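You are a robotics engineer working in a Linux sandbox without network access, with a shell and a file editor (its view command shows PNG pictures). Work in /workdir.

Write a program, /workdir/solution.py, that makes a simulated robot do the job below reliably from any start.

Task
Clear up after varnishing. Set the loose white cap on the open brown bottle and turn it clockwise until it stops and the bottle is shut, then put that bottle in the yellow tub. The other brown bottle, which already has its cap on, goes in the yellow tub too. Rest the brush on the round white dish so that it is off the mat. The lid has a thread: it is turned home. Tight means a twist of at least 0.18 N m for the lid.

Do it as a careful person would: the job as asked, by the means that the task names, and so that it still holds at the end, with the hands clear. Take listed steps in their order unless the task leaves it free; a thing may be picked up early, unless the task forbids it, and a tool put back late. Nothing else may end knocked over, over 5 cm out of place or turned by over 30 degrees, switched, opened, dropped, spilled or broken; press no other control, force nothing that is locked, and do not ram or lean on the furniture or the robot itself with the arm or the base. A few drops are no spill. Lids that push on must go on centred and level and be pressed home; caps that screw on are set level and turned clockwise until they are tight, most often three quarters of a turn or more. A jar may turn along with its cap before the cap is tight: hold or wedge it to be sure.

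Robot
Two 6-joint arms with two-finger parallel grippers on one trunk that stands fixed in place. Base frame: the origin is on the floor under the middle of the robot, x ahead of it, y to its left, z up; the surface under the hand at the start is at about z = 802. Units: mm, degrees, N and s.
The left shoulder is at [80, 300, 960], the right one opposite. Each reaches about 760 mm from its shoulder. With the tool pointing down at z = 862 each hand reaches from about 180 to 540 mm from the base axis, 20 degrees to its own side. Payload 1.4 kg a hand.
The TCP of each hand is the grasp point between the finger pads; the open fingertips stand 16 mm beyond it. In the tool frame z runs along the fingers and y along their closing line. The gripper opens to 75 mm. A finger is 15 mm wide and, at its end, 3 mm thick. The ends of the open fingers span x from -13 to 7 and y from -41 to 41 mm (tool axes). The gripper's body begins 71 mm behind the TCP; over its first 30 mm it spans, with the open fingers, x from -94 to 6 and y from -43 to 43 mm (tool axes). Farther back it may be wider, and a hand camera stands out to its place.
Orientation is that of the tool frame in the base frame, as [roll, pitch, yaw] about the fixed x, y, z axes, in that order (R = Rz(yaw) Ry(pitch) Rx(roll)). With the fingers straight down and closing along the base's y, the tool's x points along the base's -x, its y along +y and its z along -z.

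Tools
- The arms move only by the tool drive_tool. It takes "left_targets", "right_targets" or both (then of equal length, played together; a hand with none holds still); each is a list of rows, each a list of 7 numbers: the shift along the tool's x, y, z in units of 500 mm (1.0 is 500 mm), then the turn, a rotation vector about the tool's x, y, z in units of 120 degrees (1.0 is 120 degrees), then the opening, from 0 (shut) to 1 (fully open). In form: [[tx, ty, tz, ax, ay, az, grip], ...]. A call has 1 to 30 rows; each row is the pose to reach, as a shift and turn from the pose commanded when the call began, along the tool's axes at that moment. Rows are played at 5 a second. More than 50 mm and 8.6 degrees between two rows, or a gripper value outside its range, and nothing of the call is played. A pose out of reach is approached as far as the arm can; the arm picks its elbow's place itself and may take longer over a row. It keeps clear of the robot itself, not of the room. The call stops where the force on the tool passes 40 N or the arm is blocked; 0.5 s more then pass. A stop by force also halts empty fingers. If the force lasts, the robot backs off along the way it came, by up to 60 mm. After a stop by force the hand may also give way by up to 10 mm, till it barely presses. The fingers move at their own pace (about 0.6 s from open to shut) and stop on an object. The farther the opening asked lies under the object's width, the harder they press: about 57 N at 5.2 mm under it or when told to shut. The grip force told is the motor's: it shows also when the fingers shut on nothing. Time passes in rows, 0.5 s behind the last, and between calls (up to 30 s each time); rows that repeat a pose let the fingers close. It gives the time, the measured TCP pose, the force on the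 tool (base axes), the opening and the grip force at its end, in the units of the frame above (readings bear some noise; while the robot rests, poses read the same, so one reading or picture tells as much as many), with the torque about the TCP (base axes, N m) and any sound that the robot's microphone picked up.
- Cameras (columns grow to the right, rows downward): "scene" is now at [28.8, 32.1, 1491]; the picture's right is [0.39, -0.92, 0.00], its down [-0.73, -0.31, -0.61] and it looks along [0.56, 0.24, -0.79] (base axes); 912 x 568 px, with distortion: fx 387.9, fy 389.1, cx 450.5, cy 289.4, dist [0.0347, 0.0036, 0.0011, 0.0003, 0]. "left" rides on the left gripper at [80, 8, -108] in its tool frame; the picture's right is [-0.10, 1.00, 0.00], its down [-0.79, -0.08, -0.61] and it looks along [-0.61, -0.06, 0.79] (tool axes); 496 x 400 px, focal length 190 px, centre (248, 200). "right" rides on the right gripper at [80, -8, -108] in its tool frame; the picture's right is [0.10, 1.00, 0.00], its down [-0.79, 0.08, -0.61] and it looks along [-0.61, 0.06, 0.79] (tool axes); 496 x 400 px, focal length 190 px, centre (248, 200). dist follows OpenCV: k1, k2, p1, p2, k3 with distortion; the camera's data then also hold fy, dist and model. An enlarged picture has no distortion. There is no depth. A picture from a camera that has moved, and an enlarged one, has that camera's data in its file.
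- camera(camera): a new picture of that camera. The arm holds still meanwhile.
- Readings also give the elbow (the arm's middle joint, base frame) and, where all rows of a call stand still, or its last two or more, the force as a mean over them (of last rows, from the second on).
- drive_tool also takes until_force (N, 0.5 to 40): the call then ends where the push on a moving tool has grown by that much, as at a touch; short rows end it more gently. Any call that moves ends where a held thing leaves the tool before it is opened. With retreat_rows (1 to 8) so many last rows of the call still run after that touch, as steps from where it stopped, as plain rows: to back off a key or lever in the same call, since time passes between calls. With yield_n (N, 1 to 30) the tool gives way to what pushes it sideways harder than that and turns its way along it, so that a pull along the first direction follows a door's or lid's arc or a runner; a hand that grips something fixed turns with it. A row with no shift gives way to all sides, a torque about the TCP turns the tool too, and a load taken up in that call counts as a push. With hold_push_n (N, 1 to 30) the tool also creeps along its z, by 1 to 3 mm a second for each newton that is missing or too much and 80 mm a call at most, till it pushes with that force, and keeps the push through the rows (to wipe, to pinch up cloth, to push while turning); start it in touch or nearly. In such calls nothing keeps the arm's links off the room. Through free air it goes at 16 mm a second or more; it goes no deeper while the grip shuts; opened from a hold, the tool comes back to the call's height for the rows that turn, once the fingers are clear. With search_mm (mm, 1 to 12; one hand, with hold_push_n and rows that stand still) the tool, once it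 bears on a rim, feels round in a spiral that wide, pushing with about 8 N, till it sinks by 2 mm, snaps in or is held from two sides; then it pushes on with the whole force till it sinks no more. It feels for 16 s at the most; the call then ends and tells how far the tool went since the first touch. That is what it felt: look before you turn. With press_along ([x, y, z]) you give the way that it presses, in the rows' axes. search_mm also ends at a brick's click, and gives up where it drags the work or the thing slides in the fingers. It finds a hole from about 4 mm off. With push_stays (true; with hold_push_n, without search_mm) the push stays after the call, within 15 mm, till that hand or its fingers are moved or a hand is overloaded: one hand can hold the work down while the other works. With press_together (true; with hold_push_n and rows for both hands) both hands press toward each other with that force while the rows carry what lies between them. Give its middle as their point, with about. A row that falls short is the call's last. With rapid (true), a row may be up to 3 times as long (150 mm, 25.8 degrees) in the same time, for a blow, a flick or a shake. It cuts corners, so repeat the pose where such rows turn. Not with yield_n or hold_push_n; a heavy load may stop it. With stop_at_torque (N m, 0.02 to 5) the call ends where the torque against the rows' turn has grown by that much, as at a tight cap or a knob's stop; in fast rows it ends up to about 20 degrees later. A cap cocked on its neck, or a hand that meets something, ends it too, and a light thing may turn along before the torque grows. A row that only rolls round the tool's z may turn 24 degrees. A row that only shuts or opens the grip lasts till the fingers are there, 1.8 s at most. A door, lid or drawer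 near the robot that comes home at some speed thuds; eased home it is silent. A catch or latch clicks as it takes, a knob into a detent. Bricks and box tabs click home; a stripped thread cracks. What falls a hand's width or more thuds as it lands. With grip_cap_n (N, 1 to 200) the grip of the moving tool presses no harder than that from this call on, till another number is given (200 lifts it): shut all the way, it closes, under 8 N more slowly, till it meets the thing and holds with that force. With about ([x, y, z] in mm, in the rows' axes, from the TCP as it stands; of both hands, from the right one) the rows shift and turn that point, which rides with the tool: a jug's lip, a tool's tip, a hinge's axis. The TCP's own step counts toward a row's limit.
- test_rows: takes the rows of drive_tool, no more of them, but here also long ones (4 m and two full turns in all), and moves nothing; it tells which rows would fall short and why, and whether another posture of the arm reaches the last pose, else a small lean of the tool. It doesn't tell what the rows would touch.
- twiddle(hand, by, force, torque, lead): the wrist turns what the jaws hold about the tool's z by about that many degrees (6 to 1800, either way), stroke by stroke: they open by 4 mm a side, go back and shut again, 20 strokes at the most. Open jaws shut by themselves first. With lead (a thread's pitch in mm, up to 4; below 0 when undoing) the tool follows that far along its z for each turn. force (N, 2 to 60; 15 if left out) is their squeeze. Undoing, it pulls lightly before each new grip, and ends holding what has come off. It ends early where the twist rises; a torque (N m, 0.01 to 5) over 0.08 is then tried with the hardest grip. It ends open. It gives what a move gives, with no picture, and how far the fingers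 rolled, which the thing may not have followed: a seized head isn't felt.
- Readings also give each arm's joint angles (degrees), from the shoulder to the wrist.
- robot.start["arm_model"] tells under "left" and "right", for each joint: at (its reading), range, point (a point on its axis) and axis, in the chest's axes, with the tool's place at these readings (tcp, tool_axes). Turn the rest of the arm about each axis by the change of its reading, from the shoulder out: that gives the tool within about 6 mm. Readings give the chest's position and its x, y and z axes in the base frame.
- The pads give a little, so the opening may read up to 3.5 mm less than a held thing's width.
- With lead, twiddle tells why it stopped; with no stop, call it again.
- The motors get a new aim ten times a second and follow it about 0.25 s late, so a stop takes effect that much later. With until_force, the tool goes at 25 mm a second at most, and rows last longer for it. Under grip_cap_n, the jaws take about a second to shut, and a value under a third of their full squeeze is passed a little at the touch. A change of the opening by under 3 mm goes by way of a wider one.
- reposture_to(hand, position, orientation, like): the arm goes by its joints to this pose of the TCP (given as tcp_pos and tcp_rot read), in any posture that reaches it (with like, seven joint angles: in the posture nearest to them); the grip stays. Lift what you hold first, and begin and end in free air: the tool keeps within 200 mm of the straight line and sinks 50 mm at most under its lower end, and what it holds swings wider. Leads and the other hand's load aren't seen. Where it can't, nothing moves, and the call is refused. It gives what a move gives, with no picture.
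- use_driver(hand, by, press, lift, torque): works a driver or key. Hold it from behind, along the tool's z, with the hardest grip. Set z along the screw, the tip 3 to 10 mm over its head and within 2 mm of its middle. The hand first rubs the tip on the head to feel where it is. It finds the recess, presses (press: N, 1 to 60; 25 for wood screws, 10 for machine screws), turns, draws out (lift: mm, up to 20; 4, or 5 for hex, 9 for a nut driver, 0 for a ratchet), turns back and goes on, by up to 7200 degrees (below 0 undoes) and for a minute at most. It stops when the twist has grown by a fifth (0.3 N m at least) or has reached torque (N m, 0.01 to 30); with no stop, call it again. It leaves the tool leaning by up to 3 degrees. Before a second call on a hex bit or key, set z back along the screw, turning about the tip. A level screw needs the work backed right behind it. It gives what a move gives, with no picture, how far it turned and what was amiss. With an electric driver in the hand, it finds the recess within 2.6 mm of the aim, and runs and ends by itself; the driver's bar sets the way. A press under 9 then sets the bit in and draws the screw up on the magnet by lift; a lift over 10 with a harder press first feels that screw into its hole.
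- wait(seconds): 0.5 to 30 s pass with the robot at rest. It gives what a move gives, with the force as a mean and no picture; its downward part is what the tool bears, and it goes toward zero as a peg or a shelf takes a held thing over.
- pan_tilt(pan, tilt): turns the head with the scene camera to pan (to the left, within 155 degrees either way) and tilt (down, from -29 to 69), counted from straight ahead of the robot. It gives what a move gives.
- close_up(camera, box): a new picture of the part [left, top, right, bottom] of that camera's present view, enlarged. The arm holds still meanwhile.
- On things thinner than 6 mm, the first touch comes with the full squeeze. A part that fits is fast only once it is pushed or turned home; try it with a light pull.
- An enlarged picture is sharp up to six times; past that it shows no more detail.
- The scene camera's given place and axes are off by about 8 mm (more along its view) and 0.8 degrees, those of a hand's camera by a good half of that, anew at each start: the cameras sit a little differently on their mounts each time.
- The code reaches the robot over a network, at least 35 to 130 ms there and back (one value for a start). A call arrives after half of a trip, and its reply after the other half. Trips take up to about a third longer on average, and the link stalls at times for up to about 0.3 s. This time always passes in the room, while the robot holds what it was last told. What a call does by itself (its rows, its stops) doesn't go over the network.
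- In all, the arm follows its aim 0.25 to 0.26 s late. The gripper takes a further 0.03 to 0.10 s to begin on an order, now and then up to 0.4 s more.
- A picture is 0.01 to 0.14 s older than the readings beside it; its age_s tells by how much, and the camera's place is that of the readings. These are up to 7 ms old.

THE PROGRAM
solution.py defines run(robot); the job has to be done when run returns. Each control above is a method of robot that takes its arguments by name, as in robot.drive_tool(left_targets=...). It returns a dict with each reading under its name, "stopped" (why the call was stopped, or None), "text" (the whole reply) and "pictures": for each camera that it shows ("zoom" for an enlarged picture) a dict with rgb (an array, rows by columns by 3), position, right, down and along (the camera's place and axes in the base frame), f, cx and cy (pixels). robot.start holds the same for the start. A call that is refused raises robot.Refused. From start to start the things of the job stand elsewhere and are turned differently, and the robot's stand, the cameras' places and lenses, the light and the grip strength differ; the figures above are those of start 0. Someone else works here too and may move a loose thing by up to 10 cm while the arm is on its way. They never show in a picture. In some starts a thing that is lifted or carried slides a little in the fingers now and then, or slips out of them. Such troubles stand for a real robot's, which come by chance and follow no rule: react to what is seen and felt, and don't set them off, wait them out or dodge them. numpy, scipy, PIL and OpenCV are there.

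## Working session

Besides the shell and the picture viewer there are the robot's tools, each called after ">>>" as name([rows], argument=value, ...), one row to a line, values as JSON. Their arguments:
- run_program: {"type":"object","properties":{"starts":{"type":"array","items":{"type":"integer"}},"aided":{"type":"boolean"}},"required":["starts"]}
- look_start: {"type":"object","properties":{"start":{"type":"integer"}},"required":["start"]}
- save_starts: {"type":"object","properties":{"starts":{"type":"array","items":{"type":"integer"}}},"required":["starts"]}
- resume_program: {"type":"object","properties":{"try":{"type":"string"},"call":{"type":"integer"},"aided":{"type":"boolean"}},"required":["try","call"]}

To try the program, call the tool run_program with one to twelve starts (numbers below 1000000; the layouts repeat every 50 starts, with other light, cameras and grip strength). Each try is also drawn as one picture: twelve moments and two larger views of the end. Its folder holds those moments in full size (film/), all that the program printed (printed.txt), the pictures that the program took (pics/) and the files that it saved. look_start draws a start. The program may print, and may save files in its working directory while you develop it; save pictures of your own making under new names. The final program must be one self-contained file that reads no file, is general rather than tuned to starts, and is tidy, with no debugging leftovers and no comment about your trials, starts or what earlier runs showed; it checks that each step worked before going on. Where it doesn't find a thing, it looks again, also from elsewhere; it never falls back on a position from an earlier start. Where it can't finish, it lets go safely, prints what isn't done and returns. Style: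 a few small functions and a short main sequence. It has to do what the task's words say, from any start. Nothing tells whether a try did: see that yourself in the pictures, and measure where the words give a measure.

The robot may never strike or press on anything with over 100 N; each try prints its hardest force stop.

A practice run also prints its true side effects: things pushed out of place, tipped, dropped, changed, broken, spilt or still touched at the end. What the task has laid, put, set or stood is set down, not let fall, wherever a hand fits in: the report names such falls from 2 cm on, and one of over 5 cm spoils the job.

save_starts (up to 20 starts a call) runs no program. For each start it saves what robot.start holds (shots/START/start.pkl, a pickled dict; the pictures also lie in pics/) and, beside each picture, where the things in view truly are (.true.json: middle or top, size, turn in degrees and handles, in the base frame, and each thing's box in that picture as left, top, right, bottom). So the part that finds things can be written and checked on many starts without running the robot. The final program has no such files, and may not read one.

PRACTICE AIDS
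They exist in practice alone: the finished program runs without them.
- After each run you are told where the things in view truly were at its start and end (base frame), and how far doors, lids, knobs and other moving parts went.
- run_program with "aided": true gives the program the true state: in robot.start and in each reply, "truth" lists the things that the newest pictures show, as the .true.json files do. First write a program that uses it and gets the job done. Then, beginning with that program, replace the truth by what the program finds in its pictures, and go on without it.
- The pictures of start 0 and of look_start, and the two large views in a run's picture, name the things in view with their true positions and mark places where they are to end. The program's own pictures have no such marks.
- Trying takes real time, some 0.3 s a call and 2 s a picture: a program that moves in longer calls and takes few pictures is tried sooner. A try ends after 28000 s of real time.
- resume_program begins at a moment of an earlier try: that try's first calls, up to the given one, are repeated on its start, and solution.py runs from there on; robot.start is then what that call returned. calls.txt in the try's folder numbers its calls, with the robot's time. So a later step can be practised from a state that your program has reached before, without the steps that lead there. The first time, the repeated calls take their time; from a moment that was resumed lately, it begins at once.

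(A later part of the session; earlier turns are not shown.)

```bash
cd /workdir && cat src/c_robot.py src/d_sensing.py
```

```text
# ---------------------------------------------------------------- what is known, and how well

class Belief:
    """A joint estimate (mean and covariance) of the robot's own errors and of the things' places."""

    def __init__(self):
        self.slots, self.mean, self.cov = {}, np.zeros(0), np.zeros((0, 0))

    def __getitem__(self, name):
        return self.mean[self.slots[name]]

    def assume(self, name, values, doubt):
        if name not in self.slots:
            self.slots[name] = len(self.mean) + np.arange(len(doubt))
            self.mean, self.cov = np.pad(self.mean, (0, len(doubt))), np.pad(self.cov, (0, len(doubt)))
        slots = self.slots[name]
        self.mean[slots] = values
        self.cov[slots] = self.cov[:, slots] = 0
        self.cov[slots, slots] = np.square(doubt)

    def learn(self, names, misfit, limit=30):
        """Adjust the named estimates till misfit() is least, unless that would be too great a surprise."""
        def errors(change):
            self.mean = before + gain @ change
            return np.r_[misfit(), change]

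        before, slots = self.mean, np.concatenate([self.slots[name] for name in names])
        gain = self.cov[:, slots] @ inv(np.linalg.cholesky(self.cov[np.ix_(slots, slots)])).T
        fit = least_squares(errors, np.zeros(len(slots)), method='lm', max_nfev=200)
        if 2 * fit.cost > limit:
            self.mean = before
            return False
        self.mean = before + gain @ fit.x
        self.cov = self.cov + gain @ (inv(fit.jac.T @ fit.jac) - np.eye(len(slots))) @ gain.T
        return True


# ---------------------------------------------------------------- the robot

class Eye:
    """A camera whose given place is corrected by what has been learnt of its errors."""

    def __init__(self, cell, name):
        self.cell, self.name = cell, name

    def look(self):
        return View(self.cell.call('camera', camera=self.name)['pictures'][self.name], self)

    def zoom(self, view, points, room=1.5):
        """An enlarged picture of the points, which the plain view shows."""
        pixels = view.project(points)
        half = np.clip((room * np.ptp(pixels, axis=0) / view.size).max(), 1 / 6, 0.8) * view.size / 2
        centre = np.clip((pixels.min(0) + pixels.max(0)) / 2, half, view.size - half)
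        box = np.round(np.r_[centre - half, centre + half]).astype(int).tolist()
        return View(self.cell.call('close_up', camera=self.name, box=box)['pictures']['zoom'], self)


class Head(Eye):
    def true_frame(self, given):
        pan, tilt = self.cell.now['head pan, tilt']
        mount = shift(*given[:3, 3]) @ turn('z', pan) @ turn('y', tilt)
        return mount @ nudge(self.cell.belief['scene']) @ inv(mount) @ given


FRICTION = np.array([0.22, 0.65, 0.35, 0.25, 0.17, 0.33])
PLAY = np.array([0.05, 0.12, 0.12, 0.15, 0.12, 0.3])
STIFFNESS = np.radians([80, 80, 80, 10, 10, 10])
SAG = np.array([0.0, 0.5, 0.8])
HAND_CAMERA = shift(80, 0, -108)


class Arm(Eye):
    """An arm that is told true poses: it allows for its joints' offsets, sag and friction."""

    def __init__(self, cell, side):
        super().__init__(cell, side)
        self.sign = 1 if side == 'left' else -1
        self.base = shift(60, 300 * self.sign, 960)
        self.sent, self.opening, self.load = self.read_frame(), 1.0, None

    def read(self, what):
        return np.array(self.cell.now[f'{self.name}_{what}'])

    def read_frame(self):
        frame = shift(*self.read('tcp_pos'))
        frame[:3, :3] = Rotation.from_euler('xyz', self.read('tcp_rot'), degrees=True).as_matrix()
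        return frame

    def joints(self):
        return solve_joints(self.base, self.read_frame())

    def aim(self):
        return solve_joints(self.base, self.sent)

    def joint_errors(self, joints):
        errors = self.cell.belief[self.name]
        return errors[:6] + np.r_[0, (SAG + errors[6:9]) * np.sin(np.radians(np.cumsum(joints[1:4]))), 0, 0]

    def frame(self):
        """Where the tool truly is."""
        joints = self.joints()
        return chain(self.base, joints + self.joint_errors(joints))[-1]

    def pose(self):
        return tool_pose(self.frame())

    def true_frame(self, given):
        mount = HAND_CAMERA @ nudge(self.cell.belief[self.name][9:]) @ inv(HAND_CAMERA)
        return self.frame() @ mount @ inv(self.read_frame()) @ given

    def joints_for(self, frame):
        """The joint readings at which the tool truly has that frame."""
        joints = solve_joints(self.base, frame)
        return joints - self.joint_errors(joints - self.joint_errors(joints))

    def polar(self, pose):
        """A pose as [radius, swing, z, heading against the swing, tilt] about the shoulder."""
        away = pose[:2] - self.base[:2, 3]
        return np.array([norm(away), bearing(away), pose[2], wrap(pose[3] - bearing(away)), pose[4]])

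    def unpolar(self, polar):
        place = apply(self.base @ turn('z', polar[1]), [polar[0], 0, 0])
        return np.array([*place[:2], polar[2], polar[1] + polar[3], polar[4]])

    def give(self, joints, push):
        """How far the aim must lie beyond these joint angles for the tool to push down with that force."""
        frames = chain(self.base, joints)
        torques = [frame[:3, 'xyz'.index(axis)] @ np.cross(frames[-1][:3, 3] - frame[:3, 3], [0, 0, -push]) / 1000
                   for axis, frame in zip(JOINT_AXES, frames)]
        return torques / STIFFNESS

    def send(self, frames, **options):
        rows = [[*(as_change(inv(self.sent) @ f) / np.repeat([500, 120], 3)).tolist(), self.opening] for f in frames]
        stopped = self.cell.call('drive_tool', **{self.name + '_targets': rows}, **options)['stopped']
        self.sent = self.read_frame() if stopped else frames[-1]
        if stopped:
            raise Trouble(f'the {self.name} arm was stopped: {stopped}')

    def play(self, aims, step):
        """Drive through these joint aims by up to step mm a row, starting and ending softly."""
        aims = np.array([self.aim(), *np.clip(aims, JOINT_LOW, JOINT_HIGH)])
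        frames = [chain(self.base, aim)[-1] for aim in aims]
        moves = [as_change(inv(a) @ b) for a, b in zip(frames, frames[1:])]
        way = np.cumsum([0] + [max(norm(move[:3]), 6 * norm(move[3:]), 1e-6) / step for move in moves])
        calls = int(way[-1] / 13) + 1
        times = np.linspace(0, 1, int(1.9 * way[-1] / calls) + 4)[1:]
        for call in range(calls):
            marks = (call + times ** 3 * (10 - 15 * times + 6 * times ** 2)) * way[-1] / calls
            self.send([chain(self.base, aim)[-1] for aim in np.transpose([np.interp(marks, way, a) for a in aims.T])])

    def go(self, *poses, step=45, push=0):
        """Move through the poses, each joint aimed ahead by its friction; push is a downward force to keep up."""
        corners = [self.polar(np.asarray(pose, float)) for pose in (self.pose(), *poses)]
        way = [self.unpolar(p) for a, b in zip(corners, corners[1:]) for p in np.linspace(a, b, 13)[1:]]
        joints = np.array([self.joints()] + [self.joints_for(tool_frame(pose)) for pose in way])
        aims, slack = [], np.zeros(6)
        for before, after in zip(joints, joints[1:]):
            slack = np.clip(slack + (after - before) / PLAY, -1, 1)
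            aims.append(after + slack * FRICTION + self.give(after, push))
        self.play(aims, step)

    def settle(self, pose, within=1.5):
        """Go slowly to the pose, then urge on the joints that stick short of it."""
        self.go(pose, step=12)
        goal = self.joints_for(tool_frame(pose))
        urge = (self.aim() - goal) / FRICTION
        for tries in range(12):
            if norm((self.pose() - pose)[:3] * (1, 1, 0.6)) < within:
                break
            left = goal - self.joints()
            way = np.sign(left) * (np.abs(left) > PLAY)
            urge = np.clip(np.where(way * urge > 0, urge + 0.3 * way, 0.6 * way), -2.5, 2.5)
            self.send([chain(self.base, np.clip(goal + urge * FRICTION, JOINT_LOW, JOINT_HIGH))[-1]])
        print('   settled', tries, self.pose() - pose)  # DEV
        if norm((self.pose() - pose)[:3]) > 8:
            raise Trouble(f'the {self.name} arm does not get where it should')

    def dip(self, depth, push):
        """Sink from the shoulder alone, so that the other joints add no sideways error."""
        joints = self.joints()
        joints[1] += np.degrees(depth / (self.polar(self.pose())[0] - SHOULDER)) + FRICTION[1]
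        self.play([joints, joints + self.give(joints, push)], 6)

    def grip(self, gap, **options):
        """Open or shut the fingers to that gap and return the gap that they keep."""
        self.opening = gap / 75
        self.send([self.sent] * 2, **options)
        return float(self.read('finger_gap'))


class Cell:
    """The robot, its latest readings and what is known of the things."""

    def __init__(self, robot):
        self.robot, self.now, self.tight = robot, robot.start, False
        self.head, self.arms = Head(self, 'scene'), [Arm(self, 'right'), Arm(self, 'left')]
        self.forget()

    def forget(self):
        self.belief, self.things, self.ground = Belief(), {}, []
        self.belief.assume('scene', 0, [8, 6, 6, 0.6, 0.6, 0.6])
        for arm in self.arms:
            self.belief.assume(arm.name, 0, [0.5, 1.5, 1.5, 2, 2, 2.3, 0.5, 0.4, 0.3, 4, 4, 4, 0.4, 0.4, 0.4])

    def call(self, tool, **arguments):
        try:
            reply = getattr(self.robot, tool)(**arguments)
        except self.robot.Refused as refusal:
            raise Trouble(f'{tool} was refused: {refusal}') from refusal
        if 'head pan, tilt' in reply:
            self.now = reply
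        return reply
# ---------------------------------------------------------------- finding the things

THINGS = ('tub', 'open bottle', 'other bottle', 'dish', 'brush', 'cap')


def standing(x, y, heading=0.0):
    return shift(x, y, TABLE) @ turn('z', heading)


def explained(cell, view, name, frame):
    """Whether the line of sight to that frame passes through another thing."""
    pixel = view.project(middle(name, frame))
    sight = np.array([view.on_level(pixel, TABLE + height) for height in range(1, 80, 4)])
    return any(distance(sight, other, place).min() < 0 for other, place in cell.things.items() if other != name)


def hints(cell, view, name):
    """Frames at which the view may show the thing, each with its credit: first where it was, then elsewhere."""
    if name in cell.things:
        frame = spot(view, name, cell.things[name], 10, 0.3, least=0.25)
        if frame is not None:
            yield 0.2, frame
    for score, frame in search(view, name):
        if score > 0.15 and not explained(cell, view, name, frame):
            yield 0, frame


def levelled(view, name, frame, level):
    """The frame, slid along the line of sight to that level."""
    centre = middle(name, frame)
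    return shift(*view.on_level(view.project(centre), centre[2] - frame[2, 3] + level) - centre) @ frame


def find(cell, view, name):
    """Check the view's hints of the thing in enlarged pictures; return the best (score, picture, frame) or None."""
    best = 0.6, None, None
    for credit, hint in itertools.islice(hints(cell, view, name), 4):
        close = view.eye.zoom(view, skin(name, hint))
        frame = refine(close, name, match(close, name, hint, 10)[1], flat_freedom(name, 8))
        score = credit + quality(close, name, frame)
        print(f'      {view.eye.name} {name} credit {credit} score {score:.2f} z {frame[2, 3] - hint[2, 3]:.1f}', hint[:2, 3])  # DEV
        if score > best[0]:
            best = score, close, levelled(close, name, frame, hint[2, 3])
        if score > 0.75:
            break
    return best if best[1] else None


def note(cell, name, frame):
    """Note the thing's new frame, take along what stands in the tub, and return how far it has moved."""
    before = cell.things.get(name, frame)
    if name == 'tub':
        frame = frame @ turn('z', 180 * (frame[:, 0] @ before[:, 0] < 0))
        for bottle in [thing for thing in cell.things if HOMES.get(thing) == 'tub' and at_home(cell, thing)]:
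            cell.things[bottle] = frame @ inv(before) @ cell.things[bottle]
    cell.things[name] = frame
    return norm(skin(name, frame) - skin(name, before), axis=1).max() if name in HEADINGS else norm((frame - before)[:, 3])


def learn_from(cell, view, name, frame):
    """Improve the estimates of the camera and of the thing from the thing's edges in the view."""
    def misfit():
        camera = view.eye.true_frame(view.given) @ nudge(cell.belief['jitter'])
        return edge_gaps(view, edges, standing(*cell.belief[name]), camera) / noise

    edges, _ = find_edges(view, name, frame, 1.5)
    blur = 0.25 + 0.25 * view.scale(middle(name, frame))
    edges = edges[np.abs(edge_gaps(view, edges, frame)) < 2 * blur]
    noise = blur * np.sqrt(len(edges) / 8)
    if len(edges) < 15 or not cell.belief.learn([view.eye.name, name, 'jitter'], misfit):
        return False
    view.frame = view.eye.true_frame(view.given)
    cell.things.update({thing: standing(*cell.belief[thing]) for thing in cell.things})
    return True


def learn_all(cell, view):
    """Learn from each known thing in a hand's view; return how many served."""
    cell.belief.assume('jitter', 0, [0.6, 0.6, 0.6, 0.12, 0.12, 0.12])
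    count = 0
    for name in list(cell.things):
        frame = spot(view, name, cell.things[name], 25 if count else 60, 8)
        count += frame is not None and learn_from(cell, view, name, frame)
    return count


def survey(cell, view):
    """Add to the known things those that the view shows."""
    cell.belief.assume('jitter', 0, [0.3, 0.3, 0.3, 0.03, 0.03, 0.03])
    for name in THINGS:
        found = None if name in cell.things else find(cell, view, name)
        if found:
            _, close, frame = found
            cell.things[name] = frame
            cell.belief.assume(name, [*frame[:2, 3], bearing(frame[:, 0])], [99, 99, 20 if name in HEADINGS else 0.01])
            learn_from(cell, close, name, refine(close, name, frame, flat_freedom(name, 8)))
            view.frame = close.frame


def fingertip(view, point):
    """The pixel of the black fingertip that stands against something pale near that point."""
    corner = np.round(view.project(point)).astype(int) - 45
    window = view.sample(np.mgrid[0:90, 0:110].T + corner).mean(2)
    limit = window.min() + 0.3 * (np.median(window[:40]) - window.min())
    dark = cv2.morphologyEx((window <= limit).astype(np.uint8), cv2.MORPH_OPEN, np.ones((3, 3)))
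    _, labels, stats, _ = cv2.connectedComponentsWithStats(dark)
    rows, columns = np.nonzero(labels == 1 + stats[1:, cv2.CC_STAT_AREA].argmax())
    return corner + (columns[rows < rows.min() + 3].mean(), rows.min() - 0.5)


def learn_fingertips(cell, arm):
    """Learn how the hand's camera sits from where it sees the open fingertips."""
    def misfit():
        return (view.project(apply(arm.frame(), tips), arm.true_frame(view.given)) - seen).ravel() / 0.7

    view = View(cell.call('close_up', camera=arm.name, box=[168, 120, 328, 249])['pictures']['zoom'], arm)
    tips = np.array([[5.0, side * (arm.read('finger_gap') / 2 + 1.1), 16] for side in (-1, 1)])
    seen = np.array([fingertip(view, tip) for tip in apply(arm.frame(), tips)])
    return cell.belief.learn([arm.name], misfit, 16)


# ---------------------------------------------------------------- getting to know the robot

WALL_VIEWS = [(330, 8, 1130, 0, 78), (330, 8, 1130, 10, 78), (330, 8, 1130, -10, 72)]
MAT_VIEWS = [(260, 32, 1020, 0, 20), (400, 18, 980, 60, 10), (400, 50, 980, -60, 10), (480, 30, 960, 0, 40)]


def inward(arm, polar):
    """A pose given about the shoulder, with its angles counted toward the robot's middle."""
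    return arm.unpolar(np.multiply(polar, [1, -arm.sign, 1, -arm.sign, 1]))


def park(arm):
    """Draw the hand up and back to the shoulder; the left one also swings out of the head's sight."""
    parked = (170, 55 if arm.name == 'left' else 0, 980, 0, 0)
    if norm(arm.pose()[:3] - arm.unpolar(parked)[:3]) > 20:
        rise(arm)
        _, swing, _, heading, _ = arm.polar(arm.pose())
        arm.go(arm.unpolar((170, swing, 980, heading, 0)), arm.unpolar(parked))


def clear_way(cell, arm=None):
    for other in cell.arms:
        if other is not arm:
            park(other)


def calibrate(cell, arm):
    arm.go(inward(arm, (170, 8, 1000, 0, 0)))
    for polar in WALL_VIEWS:
        arm.go(inward(arm, polar))
        if learn_fingertips(cell, arm):
            break
        print('   no fingertips')  # DEV
    for polar in MAT_VIEWS:
        arm.go(inward(arm, polar))
        view = arm.look()
        print('learned', arm.name, learn_all(cell, view))  # DEV
        survey(cell, view)


def get_ready(cell):
    """Find the things and learn the robot's errors from them; start over if something was moved meanwhile."""
    for arm in cell.arms:
        cell.call('reposture_to', hand=arm.name, position=arm.read('tcp_pos').tolist(),
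                  orientation=arm.read('tcp_rot').tolist())
        park(arm)
    cell.call('pan_tilt', pan=0, tilt=56)
    for _ in range(3):
        cell.forget()
        survey(cell, cell.head.look())
        in_sight = list(cell.things)
        for arm in cell.arms[::-1]:
            calibrate(cell, arm)
            park(arm)
            print(cell.belief[arm.name])  # DEV
        cell.ground = [frame[:2, 3] for frame in cell.things.values()]
        view = cell.head.look()
        if all(spot(view, name, cell.things[name], 1, 1, least=0.3) is not None for name in in_sight):
            break


def sweep(cell):
    """Views of the mat: the head's, and then each hand's from several places."""
    yield cell.head.look()
    for arm in cell.arms:
        clear_way(cell, arm)
        for polar in MAT_VIEWS:
            arm.go(inward(arm, polar))
            yield arm.look()


def take_stock(cell):
    """Park the hands and find each thing anew, if need be from elsewhere; forget what is nowhere to be seen."""
    clear_way(cell)
    wanted = ['tub', 'dish', 'other bottle', 'brush', 'bottle']
    for view in sweep(cell):
        for name in wanted:
            guises = ('open bottle', 'capped bottle') if name == 'bottle' else (name,)
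            found = [(found[0], guise, found[2]) for guise in guises if (found := find(cell, view, guise))]
            if found:
                _, guise, frame = max(found, key=lambda find: find[0])
                for other in set(guises) - {guise}:
                    cell.things.pop(other, None)
                print(f'   stock {guise} moved {note(cell, guise, frame):.1f}')  # DEV
                note(cell, guise, frame)
                wanted = [thing for thing in wanted if thing != name] + ['cap'] * (guise == 'open bottle')
        if 'cap' in wanted and (found := find(cell, view, 'cap')):
            note(cell, 'cap', found[2])
            wanted.remove('cap')
        if not wanted:
            break
    print('   unseen', wanted)  # DEV
    for name in wanted:
        if name not in ('tub', 'dish'):
            cell.things.pop(name, None)
    clear_way(cell)
```

```bash
cd /workdir && cat src/e_planning.py src/g_main.py exp/head.py dev.py
```

```text
# ---------------------------------------------------------------- choosing grips and places

HOMES = {'cap': 'open bottle', 'capped bottle': 'tub', 'other bottle': 'tub', 'brush': 'dish'}
GRIPS = {'cap': [(0, 0.5, 26)], 'capped bottle': [(0, 67, 26)], 'other bottle': [(0, 59, 26)],
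         'brush': [(20, 1, 38), (-62, 1, 22)]}
TILTS = (10, 20, 30, 37, 44, 50, 58, 65, 72)
FINGER_END = (6.5, 0, 16)
EASY_ROOM = np.array([10, 10, 60, 15, 40, 40])
STAND = 205, 1015
NECK, TUB_FLOOR, DISH_RIM = 76, 4, 29
RISE = shift(0, 0, 65)
FIRST_TURN = [turn('z', -angle) for angle in range(15, 91, 15)]


def hand_points(gap):
    """Points on the fingers, the gripper's body and, last, the camera, in the tool frame."""
    fingers = [(x, side * (gap / 2 + thick), 16 - 87 * back) for back in np.linspace(0, 1, 9) for side in (-1, 1)
               for thick in (0, 3 + 17 * back) for x in np.linspace(7, -8 - 86 * back, 2 + int(6 * back))]
    body = itertools.product(np.linspace(-94, 7, 6), np.linspace(-55, 55, 7), [-75])
    camera = itertools.product((20, 45, 70, 95), (-20, 0, 20), (-100, -125))
    return np.array([*fingers, *body, *camera])


def hold(height, tilt, along=0, heading=0):
    """The frame of a thing in the tool's, if the leaning fingers come down to that height on it."""
    finger_end = shift(along, 0, height) @ turn('z', heading) @ shift(tilt / 8 - 5) @ turn('y', 180 - tilt)
    return shift(*FINGER_END) @ inv(finger_end)


def holding(frame, held):
    """The hand's pose at which the held thing has that frame."""
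    return tool_pose(frame @ inv(held))


def turned(places):
    return [(cost, frame @ turn('z', angle)) for cost, frame in places for angle in range(0, 360, 15)]


def strain(arm, tool):
    """How awkward the tool frame is for the arm: near its limits, twisted, or swung out toward the fixtures."""
    joints = arm.joints_for(tool)
    room = np.minimum(joints - JOINT_LOW, JOINT_HIGH - joints)
    wrist = chain(arm.base, joints)[3][:3, 3]
    if room.min() < 4 or (wrist[0] < STAND[0] and wrist[2] < STAND[1]):
        return np.inf
    outward = max(arm.sign * joints[0] + 10, 0)
    return np.sum((np.maximum(EASY_ROOM - room, 0) / 25) ** 2) + norm(joints[4:] / 90) ** 2 + (outward / 20) ** 2


def clearance(cell, points, but):
    return min([distance(points, name, frame).min() for name, frame in cell.things.items() if name not in but] + [99])


def crowding(cell, tool, gap, but):
    """How near the hand comes to the things, and its camera to the mat (0 if it is well clear)."""
    points = apply(tool, hand_points(gap))
    room = min(clearance(cell, points, but), points[-24:, 2].min() - TABLE)
    return np.inf if room < 4 else (max(22 - room, 0) / 8) ** 2


def best_place(cell, arm, held, places, gap, but, moves=(RISE,)):
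    """Of the (cost, frame) places for a held thing, the one where the hand is best off, also after the moves."""
    def tools(frame):
        return [frame @ move @ inv(held) for move in (np.eye(4), *moves)]

    ahead = [(cost, frame) for cost, frame in places if abs(arm.polar(holding(frame, held))[3]) < 115]
    rated = [(cost + max(strain(arm, tool) for tool in tools(frame)), frame) for cost, frame in ahead]
    best = np.inf, None
    for cost, frame in sorted(rated, key=lambda place: place[0]):
        if cost >= best[0]:
            break
        cost += max(crowding(cell, tool, gap, but) for tool in tools(frame))
        best = min(best, (cost, frame), key=lambda place: place[0])
    return best


def nearest_arm(cell, frame):
    return min(cell.arms, key=lambda arm: norm(frame[:2, 3] - arm.base[:2, 3]))


def at_home(cell, name):
    """Whether the bottle is known to be in the tub, or the brush to lie across the dish."""
    if name not in cell.things or HOMES[name] not in cell.things:
        return False
    x, y, z = apply(inv(cell.things[HOMES[name]]), middle(name, cell.things[name]))
    return abs(x) < 55 and abs(y) < 40 if HOMES[name] == 'tub' else z > DISH_RIM - 4 and np.hypot(x, y) < 75


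def tub_places(cell, name):
    """Places on the tub's floor; those to one side, as the arm comes, leave room for the next bottle."""
    tub, places = cell.things['tub'], []
    approach = turn('z', -bearing(tub[:2, 3] - nearest_arm(cell, tub).base[:2, 3]))
    for cost, long, wide in ((0, 32, 15), (1.5, 38, 23)):
        for x, y in itertools.product((-long, -long / 2, 0, long / 2, long), (-wide, wide)):
            frame = tub @ shift(x, y, TUB_FLOOR)
            room = clearance(cell, apply(frame, [0, 0, 30]), (name, 'tub')) - 20
            aside = abs(apply(approach, (frame - tub)[:3, 3])[1])
            if room > 3:
                places.append((cost + (max(15 - room, 0) / 8) ** 2 + (45 - aside) / 20, frame))
    return places


def home_places(cell, name):
    if name == 'cap':
        return turned([(0, cell.things['open bottle'] @ shift(0, 0, NECK))])
    if name == 'brush':
        return [(0, frame @ shift(-15)) for _, frame in turned([(0, cell.things['dish'] @ shift(0, 0, DISH_RIM))])]
    return turned(tub_places(cell, name))


def free_places(cell, name):
    """Free places on the mat between where things have stood, best where the next arm can take the thing on."""
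    arm = nearest_arm(cell, cell.things[HOMES[name]])
    spots = {tuple(np.round((a + (b - a) * part) / 30) * 30)
             for a, b in itertools.combinations(cell.ground, 2) for part in np.linspace(0, 1, 7)}
    spots = sorted(spots, key=lambda spot: abs(norm(spot - arm.base[:2, 3]) - 490))
    places = []
    for spot in spots:
        room = clearance(cell, np.array([*spot, TABLE + 5]), [name]) - sum(BULKS[name][:3:2])
        if room > 20 and len(places) < 16:
            places.append((abs(norm(spot - arm.base[:2, 3]) - 490) / 50 + max(70 - room, 0) / 20, standing(*spot)))
    return turned(places)


def best_goal(cell, arm, name, held, width, home):
    """The best (cost, frame) to take the held thing to: where it belongs, or else a free place on the mat."""
    if not home:
        return best_place(cell, arm, held, free_places(cell, name), width + 20, [name])
    moves = [RISE, *FIRST_TURN[1::2]] if name == 'cap' else [RISE]
    return best_place(cell, arm, held, home_places(cell, name), width + 14, [name, HOMES[name]], moves)


def plan_grip(cell, name, arms, starts):
    """The best (arm, held, width, start frame) to take the thing home by, or else to move it on."""
    for home in (True, False):
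        plans = []
        for arm, (along, height, width), tilt in itertools.product(arms, GRIPS[name], TILTS):
            for heading in (0, 180) if name in HEADINGS else (0,):
                held = hold(height, tilt, along, heading)
                cost, start = best_place(cell, arm, held, starts, width + 24, [name])
                if cost < np.inf:
                    plans.append((cost + best_goal(cell, arm, name, held, width, home)[0], arm, held, width, start))
        best = min(plans, key=lambda plan: plan[0], default=[np.inf])
        if best[0] < (12 if home else np.inf):
            return best[1:]
    raise Trouble(f'no hand can get at the {name}')
# ---------------------------------------------------------------- the job

def left_to_do(cell):
    things = [name for name in ('capped bottle', 'other bottle', 'brush') if not at_home(cell, name)]
    return ['cap'] * (not cell.tight) + things


def let_go(cell):
    """Set down what the hands still hold, and open them."""
    for arm in cell.arms:
        if arm.read('finger_gap') < 8:
            arm.load = None
    for arm in sorted(cell.arms, key=lambda arm: -arm.pose()[4]):
        if arm.load and not all(arm.load for arm in cell.arms):
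            set_aside(cell, arm)
        arm.load = None
        arm.grip(min(arm.read('finger_gap') + 30, 75))
        if arm.pose()[4] > 75:
            arm.go(tool_pose(arm.frame() @ shift(0, 0, -55)), step=25)
        park(arm)


def run(robot):
    robot = dev.Log(robot)  # DEV
    cell = Cell(robot)
    robot.cell = cell  # DEV
    get_ready(cell)
    for attempt in range(8):
        try:
            take_stock(cell)
            save_state(cell, f'stock{attempt}')  # DEV
            if not left_to_do(cell):
                break
            name = left_to_do(cell)[0]
            if name == 'cap':
                shut_bottle(cell)
            put_away(cell, 'capped bottle' if name == 'cap' else name)
        except Trouble as trouble:
            print('Trouble:', trouble)
            print('   at call', robot.n, cell.now['text'])  # DEV
            cell.head.look()  # DEV
            let_go(cell)
    for name in left_to_do(cell):
        print(f'Not done: the {name} belongs at the {HOMES[name]}.')
import sys, pickle, time
sys.path.insert(0, '/workdir')
import dev
np.set_printoptions(precision=2, suppress=True, linewidth=220)


def save_state(cell, name):
    pickle.dump((cell.belief.__dict__, cell.things, (cell.ground, cell.tight), [(a.sent, a.opening, a.load) for a in cell.arms]), open(name + '.pkl', 'wb'))
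    print('STATE', name, 'after call', cell.robot.n)


def load_state(cell, path):
    b, cell.things, (cell.ground, cell.tight), arms = pickle.load(open(path, 'rb'))
    cell.belief.__dict__.update(b)
    for a, x in zip(cell.arms, arms):
        a.sent, a.opening, a.load = x


def show(arm, tag=''):
    q = arm.joints()
    print(f"{tag:10s} t{arm.cell.now['clock']:.1f} pose", arm.pose(), 'lag', solve_joints(arm.base, arm.sent) - q, 'F', arm.read('wrist_force'), 'M', arm.read('wrist_torque'),
          'gap', arm.read('finger_gap'), arm.cell.now['stopped'] or '', [l for l in arm.cell.now['text'].split('\n') if not l.startswith(('left', 'right', 'chest', 'head', 'clock'))] or '')


def truth(cell, camera='scene', box=None):
    r = cell.call('close_up', camera=camera, box=box) if box else cell.call('camera', camera=camera)
    for t in r.get('truth', []):
        if t['name'] in ('lid', 'varnish bottle'):
            print('    ', t['name'], t['size'], t['centre'], 'yaw', t['yaw'], 'tilt', t['tilt'], t['foot_top_z'], {k: v for k, v in t.items() if k not in ('name', 'size', 'centre', 'yaw', 'tilt', 'foot_top_z', 'box')} or '')
    return r


import numpy as np, cv2, pickle, json, time
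from scipy.spatial.transform import Rotation as Rot
def Rx(a): return Rot.from_euler('x',a,degrees=True).as_matrix()
def Ry(a): return Rot.from_euler('y',a,degrees=True).as_matrix()
def Rz(a): return Rot.from_euler('z',a,degrees=True).as_matrix()
DOWN=np.diag([-1.,1,-1])
SG={'left':-1,'right':1}
UP,FORE,BEND,WR=264.0,252.2,13.75,73.9
OFF=np.array([44.,0,166.4])
def fk(side,q):
    s=SG[side]; q1,q2,q4,q5,q6,q7=q
    A=Rz(s*q1); z=np.array([0,0,1.])
    W=np.array([60,-300*s,960.])+A@(np.array([20,0,0])+UP*Ry(q2)@z+FORE*Ry(q2+q4-BEND)@z+WR*Ry(q2+q4+q5)@z)
    R=A@Ry(q2+q4+q5-180)@Rx(-s*(q6-90))@Rz(-s*q7)@DOWN
    return W+R@OFF,R
def ik(side,p,R):
    s=SG[side]; W=p-R@OFF-[60,-300*s,960.]
    a=np.degrees(np.arctan2(W[1],W[0]))
    b,c,d=Rot.from_matrix(Rz(-a)@R@DOWN).as_euler('YXZ',degrees=True)
    r=np.hypot(W[0],W[1])-20+WR*np.sin(np.radians(b)); h=W[2]+WR*np.cos(np.radians(b))
    D=np.hypot(r,h)
    e=np.arccos(np.clip((D*D-UP**2-FORE**2)/(2*UP*FORE),-1,1))
    q2=np.degrees(np.arctan2(r,h)-np.arctan2(FORE*np.sin(e),UP+FORE*np.cos(e)))
    q4=np.degrees(e)+BEND
    return np.array([s*a,q2,q4,b+180-q2-q4,90-s*c,-s*d]),D
def tool(az,tilt=0): return Rz(az)@Ry(-tilt)@DOWN
def Q(r,side): return np.delete(np.array(r[side+'_joint angles']),2)
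def pose(r,side): return np.array(r[side+'_tcp_pos']),Rot.from_euler('xyz',r[side+'_tcp_rot'],degrees=True).as_matrix()
def names(tr):
    T={}
    for th in tr:
        n=th['name']
        if n=='varnish bottle': n='open' if th['size'][2]>70 else 'shut'
        if n=='lid': n='cap' if 'cap' not in T and th['centre'][2]<830 else 'lid2'
        T[{'yellow parts tub':'tub','glue brush':'brush','glue dish':'dish'}.get(n,n)]=th
    return T
def proj(p,X):
    X=np.atleast_2d(X)-p['position']
    x=X@p['right']/(X@p['along']); y=X@p['down']/(X@p['along'])
    if 'dist' in p:
        k1,k2,p1,p2,k3=p['dist']; r2=x*x+y*y; g=1+k1*r2+k2*r2**2+k3*r2**3
        x,y=x*g+2*p1*x*y+p2*(r2+2*x*x), y*g+p1*(r2+2*y*y)+2*p2*x*y
    return np.c_[p['cx']+p['f']*x,p['cy']+p.get('fy',p['f'])*y]
def loadpic(path):
    p=json.load(open(path+'.json'))
    for k in ('position','right','down','along'): p[k]=np.array(p[k])
    p['rgb']=cv2.cvtColor(cv2.imread(path+'.png'),cv2.COLOR_BGR2RGB)
    return p
class Log:
    def __init__(s,robot):
        s.r=robot; s.start=robot.start; s.Refused=robot.Refused; s.n=0; s.f=open('log.pkl','wb'); s.last=robot.start; s.tag=None; s.cell=None
        s.put('start',{},robot.start)
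    def put(s,name,kw,r):
        r=dict(r); r['pictures']={k:{a:b for a,b in v.items() if a!='rgb'} for k,v in r.get('pictures',{}).items()}
        pickle.dump((s.n,name,kw,r,s.tag),s.f); s.f.flush()
    def __getattr__(s,name):
        def f(**kw):
            if s.cell: c=s.cell; s.tag=dict(things=dict(c.things),arms={a.name:(a.frame(),a.load) for a in c.arms},mean=c.belief.mean.copy(),slots=dict(c.belief.slots),cpu=time.process_time())
            s.n+=1; r=getattr(s.r,name)(**kw); s.put(name,kw,r)
            if 'left_tcp_pos' in r: s.last=r
            return r
        return f
def readlog(d):
    out=[]; f=open(d+'/log.pkl','rb')
    while True:
        try: out.append(pickle.load(f))
        except EOFError: return out
class Arm:
    def __init__(s,robot,side):
        s.robot,s.side=robot,side; s.cmd=pose(robot.start,side); s.grip=1.0
    def read(s): return pose(s.robot.last,s.side)
    def to(s,p,R=None,grip=None,step=40,hold=0,**kw):
        p0,R0=s.cmd; R=R0 if R is None else R; p=np.array(p,float)
        if grip is not None: s.grip=grip
        w=Rot.from_matrix(R0.T@R).as_rotvec(degrees=True); d=R0.T@(p-p0)
        n=int(max(1,np.ceil(np.linalg.norm(d)/step),np.ceil(np.linalg.norm(w)/8)))
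        rows=[[*(d*k/n/500),*(w*k/n/120),s.grip] for k in range(1,n+1)]
        rows=[[float(x) for x in r] for r in rows+[rows[-1]]*hold]
        r=s.robot.drive_tool(**{s.side+'_targets':rows},**kw)
        s.cmd=(p,R); return r
LIM=np.array([[-148,173],[-88,118],[2,175],[-88,88],[2,178],[-118,118]])
def okq(side,p,R,m=4,Dmax=505):
    q,D=ik(side,np.array(p,float),R)
    return D<Dmax and np.all(q>LIM[:,0]+m) and np.all(q<LIM[:,1]-m)
def nomcam(side,p,R):
    s=-SG[side]
    al=np.array([-0.61,-0.06*s,0.79]); ri=np.array([-0.10*s,1,0]); al/=np.linalg.norm(al); ri-=al*(al@ri); ri/=np.linalg.norm(ri)
    return dict(position=p+R@[80,8*s,-108],right=R@ri,down=R@np.cross(al,ri),along=R@al,f=189.6,cx=248,cy=200)
def jto(a,q1,grip=None,**kw):
    p0,R0=a.cmd; q0,_=ik(a.side,p0,R0)
    if grip is not None: a.grip=grip
    n=1
    while True:
        P=[fk(a.side,q0+(q1-q0)*k/n) for k in range(n+1)]
        if all(np.linalg.norm(A[0]-B[0])<42 and Rot.from_matrix(A[1].T@B[1]).magnitude()<np.radians(8) for A,B in zip(P,P[1:])): break
        n+=1
    P=P[1:]
    while P:
        p0,R0=a.cmd
        rows=[[*map(float,R0.T@(p-p0)/500),*map(float,Rot.from_matrix(R0.T@R).as_rotvec(degrees=True)/120),a.grip] for p,R in P[:20]]
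        r=a.robot.drive_tool(**{a.side+'_targets':rows},**kw); a.cmd=P[:20][-1]; P=P[20:]
    return r
def picmap(d):
    import glob
    fs=[f[:-4] for f in sorted(glob.glob(d+'/pics/*.png'),key=lambda f:int(f.split('/')[-1].split('_')[0])) if not f.split('/')[-1].startswith('000_')]
    ns=[n for n,name,kw,r,tag in readlog(d) if r['pictures'] and n>0]
    return dict(zip(ns,fs))
```

```bash
cd /workdir && cat src/f_skills.py; cat an.py
```

```text
# ---------------------------------------------------------------- carrying things

CRUISE = TABLE + 98


def up(pose, height):
    return pose + np.array([0, 0, height, 0, 0])


def aloft(arm, pose):
    """The pose, at the height where the hand and its load pass over everything on the mat."""
    points = hand_points(0) if arm.load is None else np.vstack([hand_points(0), skin(*arm.load)])
    return up(pose, CRUISE - apply(tool_frame(pose), points)[:, 2].min())


def rise(arm):
    pose = arm.pose()
    if pose[2] < aloft(arm, pose)[2] - 8:
        arm.go(aloft(arm, pose), step=25)


def travel(arm, pose):
    rise(arm)
    arm.go(aloft(arm, pose))


def sight(cell, name, arm):
    """Find the thing anew, with the hand's camera or else the head's; return how far it has moved."""
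    found = find(cell, arm.look(), name) or find(cell, cell.head.look(), name)
    if not found:
        pose = arm.pose()
        park(arm)
        found = find(cell, cell.head.look(), name)
        if not found:
            raise Trouble(f'the {name} is not to be seen')
        travel(arm, pose)
    print(f'   {found[1].eye.name} sees {name} at', found[2][:3, 3], 'was', cell.things[name][:3, 3])  # DEV
    return note(cell, name, found[2])


def placed_as(frame, start):
    """The start frame, brought to where the round thing's frame is."""
    return shift(*(frame - start)[:3, 3]) @ start


def close_on(cell, arm, name, frame, width):
    """Shut the fingers on the thing, which has that frame, and note how it sits in the hand."""
    held = inv(arm.frame()) @ frame
    gap = arm.grip(0)
    if not width - 6 < gap < width + 3:
        raise Trouble(f'the fingers missed the {name}')
    held[1, 3] = 0
    arm.load = name, held
    cell.things.pop(name, None)


def pick(cell, name):
    for needed in (name, HOMES[name]):
        if needed not in cell.things:
            raise Trouble(f'the {needed} is not to be found')
    for _ in range(4):
        frame = cell.things[name]
        starts = [(0, frame)] if name in HEADINGS else turned([(0, frame)])
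        arm, held, width, start = plan_grip(cell, name, cell.arms, starts)
        clear_way(cell, arm)
        arm.grip(width + 24)
        travel(arm, holding(start, held))
        if sight(cell, name, arm) < 12:
            break
    else:
        raise Trouble(f'the {name} does not stay put')
    start = cell.things[name] if name in HEADINGS else placed_as(cell.things[name], start)
    arm.go(up(holding(start, held), 14), step=25)
    arm.settle(holding(start, held))
    show(arm, 'at ' + name)  # DEV
    close_on(cell, arm, name, start, width)
    rise(arm)
    show(arm, 'lifted')  # DEV
    return arm


def bring(cell, arm):
    """Carry the load over its home; return the frame to give it there, or None if that is out of reach."""
    name, held = arm.load
    for _ in range(4):
        cost, goal = best_goal(cell, arm, name, held, arm.read('finger_gap'), True)
        if cost > 15:
            return None
        travel(arm, holding(goal, held))
        home = cell.things[HOMES[name]]
        if sight(cell, HOMES[name], arm) < 12:
            return shift(*(cell.things[HOMES[name]] - home)[:3, 3]) @ goal
    raise Trouble(f'the {HOMES[name]} does not stay put')


def set_down(cell, arm, goal):
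    name, held = arm.load
    arm.go(up(holding(goal, held), 14), step=20)
    arm.settle(up(holding(goal, held), 3))
    arm.dip(4, 1)
    show(arm, 'set')  # DEV
    cell.things[name] = shift(0, 0, (goal - arm.frame() @ held)[2, 3]) @ arm.frame() @ held
    arm.load = None
    arm.grip(arm.read('finger_gap') + 15)
    rise(arm)


def set_aside(cell, arm):
    name, held = arm.load
    _, goal = best_goal(cell, arm, name, held, arm.read('finger_gap'), False)
    if goal is None:
        raise Trouble(f'there is no free place for the {name}')
    travel(arm, holding(goal, held))
    set_down(cell, arm, goal)


def fetch(cell, name):
    """Get the thing into a hand over its home, by way of the mat if need be; return the arm and the goal."""
    for _ in range(3):
        arm = next((arm for arm in cell.arms if arm.load), None) or pick(cell, name)
        goal = bring(cell, arm)
        if goal is not None:
            return arm, goal
        set_aside(cell, arm)
    raise Trouble(f'the {name} cannot be brought to the {HOMES[name]}')


def put_away(cell, name):
    set_down(cell, *fetch(cell, name))


# ---------------------------------------------------------------- shutting the bottle

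CAP_FOOT = 69
TIGHT, STROKE = 0.34, 130
BODY_HOLD, TURNING_HOLD, BACK = hold(20, 85), hold(CAP_FOOT + 2, 0), shift(-55)
PECKS = (0, 0, 1.8, -1.8, 0.9, -0.9, 3.4, -3.4)


def aim_cap(cell, arm):
    """Measure, in one enlarged picture, how the cap sits in the fingers and where the bottle stands."""
    bottle, cap = cell.things['open bottle'], arm.frame() @ arm.load[1]
    close = arm.zoom(arm.look(), np.vstack([skin('open bottle', bottle), skin('cap', cap)]), 1.25)
    bottle = spot(close, 'open bottle', bottle, 4, 0.2)
    seen = refine(close, 'cap', cap, np.array([2, 2, 0.2, 0, 0, 0]), (3, 1.5, 1))
    print('   aim: bottle', None if bottle is None else (bottle - cell.things['open bottle'])[:3, 3], 'cap', (inv(cap) @ seen)[:3, 3], find_edges(close, 'cap', seen, 1)[1])  # DEV
    if bottle is None:
        raise Trouble('the open bottle is not under the cap')
    cell.things['open bottle'], arm.load = bottle, ('cap', inv(arm.frame()) @ seen)


def seat_cap(cell, arm, goal):
    """Lower the cap lightly till it sinks over the neck; where it meets the rim, lift it and try beside."""
    for offset in PECKS:
        arm.go(up(holding(goal, arm.load[1]), 12), step=15)
        aim_cap(cell, arm)
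        goal = placed_as(cell.things['open bottle'] @ shift(0, 0, NECK), goal)
        arm.settle(up(holding(goal @ shift(offset), arm.load[1]), 3), 0.7)
        arm.dip(8.5, 2)
        cap = arm.frame() @ arm.load[1]
        print('   peck', offset, (inv(goal) @ cap)[:3, 3])  # DEV
        if cap[2, 3] < TABLE + NECK - 2.4:
            return placed_as(cap, goal)
    raise Trouble('the cap does not go over the neck')


def start_thread(cell, arm, cap):
    """Give the seated cap its first turn, and lift the bottle by it."""
    held = arm.load[1]
    arm.load = 'capped bottle', held @ shift(0, 0, TABLE - cap[2, 3])
    del cell.things['open bottle']
    arm.go(holding(cap, held), step=10, push=6)
    show(arm, 'pressed')  # DEV
    arm.go(*[holding(cap @ move, held) for move in FIRST_TURN], step=25, push=6)
    show(arm, 'turned')  # DEV
    arm.go(arm.pose(), step=10)
    arm.load = 'capped bottle', held @ shift(0, 0, TABLE - (arm.frame() @ held)[2, 3])
    rise(arm)
    show(arm, 'hanging')  # DEV


def meeting_place(cell, arm, helper):
    """The bottle's frames, as each of the two hands faces it, where they can both hold it in the air."""
    options = []
    for radius, swing in itertools.product((300, 330), (15, 20, 25, 30)):
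        pose = inward(arm, (radius, swing, TABLE + 88, 0, 0))
        frame = shift(*pose[:3]) @ turn('z', pose[3])
        cost, side = best_place(cell, helper, BODY_HOLD, turned([(0, frame)]), 75, [], [BACK])
        options.append((cost + strain(arm, frame @ inv(TURNING_HOLD)) + max(400 - pose[0], 0) / 100, frame, side))
    cost, frame, side = min(options, key=lambda option: option[0])
    if cost == np.inf:
        raise Trouble('there is no room for both hands')
    return frame, side


def take_cap(cell, arm, helper, heading, held):
    """Let go of the cap and grip it anew, while the helper holds the bottle."""
    def bottle():
        return placed_as(helper.frame() @ helper.load[1], turn('z', heading))

    arm.load = None
    arm.grip(42)
    arm.go(up(arm.pose(), 16), step=20)
    arm.go(up(holding(bottle(), held), 16), step=40)
    arm.settle(holding(bottle(), held), 1.0)
    close_on(cell, arm, 'capped bottle', bottle(), 26)


def twist(arm):
    """Turn the cap clockwise through one stroke, in smaller steps as it resists; return whether it got tight."""
    held = arm.load[1]
    bottle, angle, torques = arm.frame() @ held, 0, [0.1]
    while angle < STROKE:
        angle = min(angle + np.clip((TIGHT + 0.06 - torques[-1]) * 70, 4, 24), STROKE)
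        arm.go(holding(shift(0, 0, -angle / 120) @ bottle @ turn('z', -angle), held), step=60)
        torques.append(abs(arm.read('wrist_torque')[2]))
        print(f'{angle:.0f}:{torques[-1]:.2f}', end=' ')  # DEV
        if min(torques[-2:]) > TIGHT:
            break
    arm.go(arm.pose())
    return min(torques[-2:]) > TIGHT


def tighten(cell, arm):
    """Hold the bottle with the other hand and turn the cap till it is tight."""
    helper = cell.arms[1 - cell.arms.index(arm)]
    frame, side = meeting_place(cell, arm, helper)
    travel(arm, holding(frame, arm.load[1]))
    arm.settle(holding(frame, arm.load[1]))
    helper.grip(75)
    travel(helper, holding(side @ BACK, BODY_HOLD))
    helper.go(holding(side @ BACK, BODY_HOLD), step=25)
    side = placed_as(arm.frame() @ arm.load[1], side)
    helper.go(holding(side @ shift(-12), BODY_HOLD), step=20)
    helper.settle(holding(side, BODY_HOLD))
    show(helper, 'helper')  # DEV
    close_on(cell, helper, 'capped bottle', side, 40)
    save_state(cell, 'both')  # DEV
    for _ in range(6):
        take_cap(cell, arm, helper, bearing(frame[:, 0]) + 60, TURNING_HOLD)
        cell.tight = twist(arm)
        if cell.tight:
            break
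    else:
        raise Trouble('the cap does not get tight')
    _, held, _, _ = plan_grip(cell, 'capped bottle', [arm], [(0, frame)])
    take_cap(cell, arm, helper, bearing(frame[:, 0]), held)
    helper.load = None
    helper.grip(75)
    helper.go(holding(side @ BACK, BODY_HOLD), step=25)
    park(helper)


def shut_bottle(cell):
    if 'capped bottle' in cell.things:
        arm = pick(cell, 'capped bottle')
    else:
        arm, goal = fetch(cell, 'cap')
        save_state(cell, 'over')  # DEV
        start_thread(cell, arm, seat_cap(cell, arm, goal))
    save_state(cell, 'hanging')  # DEV
    tighten(cell, arm)
exec(open('off.py').read())
def series(d,a,b):
    L=dev.readlog(d)
    for i in range(a,min(b,len(L)-1)):
        n,name,kw,r,_=L[i]; tag=L[i+1][4]
        if name!='drive_tool' and name!='camera': continue
        T=r.get('truth',[])
        out=f"{n:3d} {name[:3]}{'R' if 'right_targets' in kw else 'L' if 'left_targets' in kw else ' '}"
        for side,(fr,load) in tag['arms'].items():
            p=tool_pose(fr)
            if p[0]<250: continue
            out+=f" | {side[0]} {p.round(1)} g{r.get(side+'_finger_gap',0):.0f}"
            if load: out+=f" {load[0][:6]}@{apply(fr@load[1],[0,0,{'cap':5.5,'capped bottle':74.5,'other bottle':66,'brush':7}[load[0]]]).round(1)}"
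        for t in T:
            if t['name']=='lid' and abs(t['centre'][2]-867)>0.5 or t['name']=='varnish bottle' and t['size'][2]>70: out+=f" || {t['name'][:3]} {np.array(t['centre']).astype(int).tolist()} y{t['yaw']:.0f} t{t['tilt']}"
        print(out.replace('  ',' ').replace('  ',' '), r.get('stopped') or '')
if __name__=='__main__': series('runs/'+sys.argv[1],int(sys.argv[2]),int(sys.argv[3]))
```

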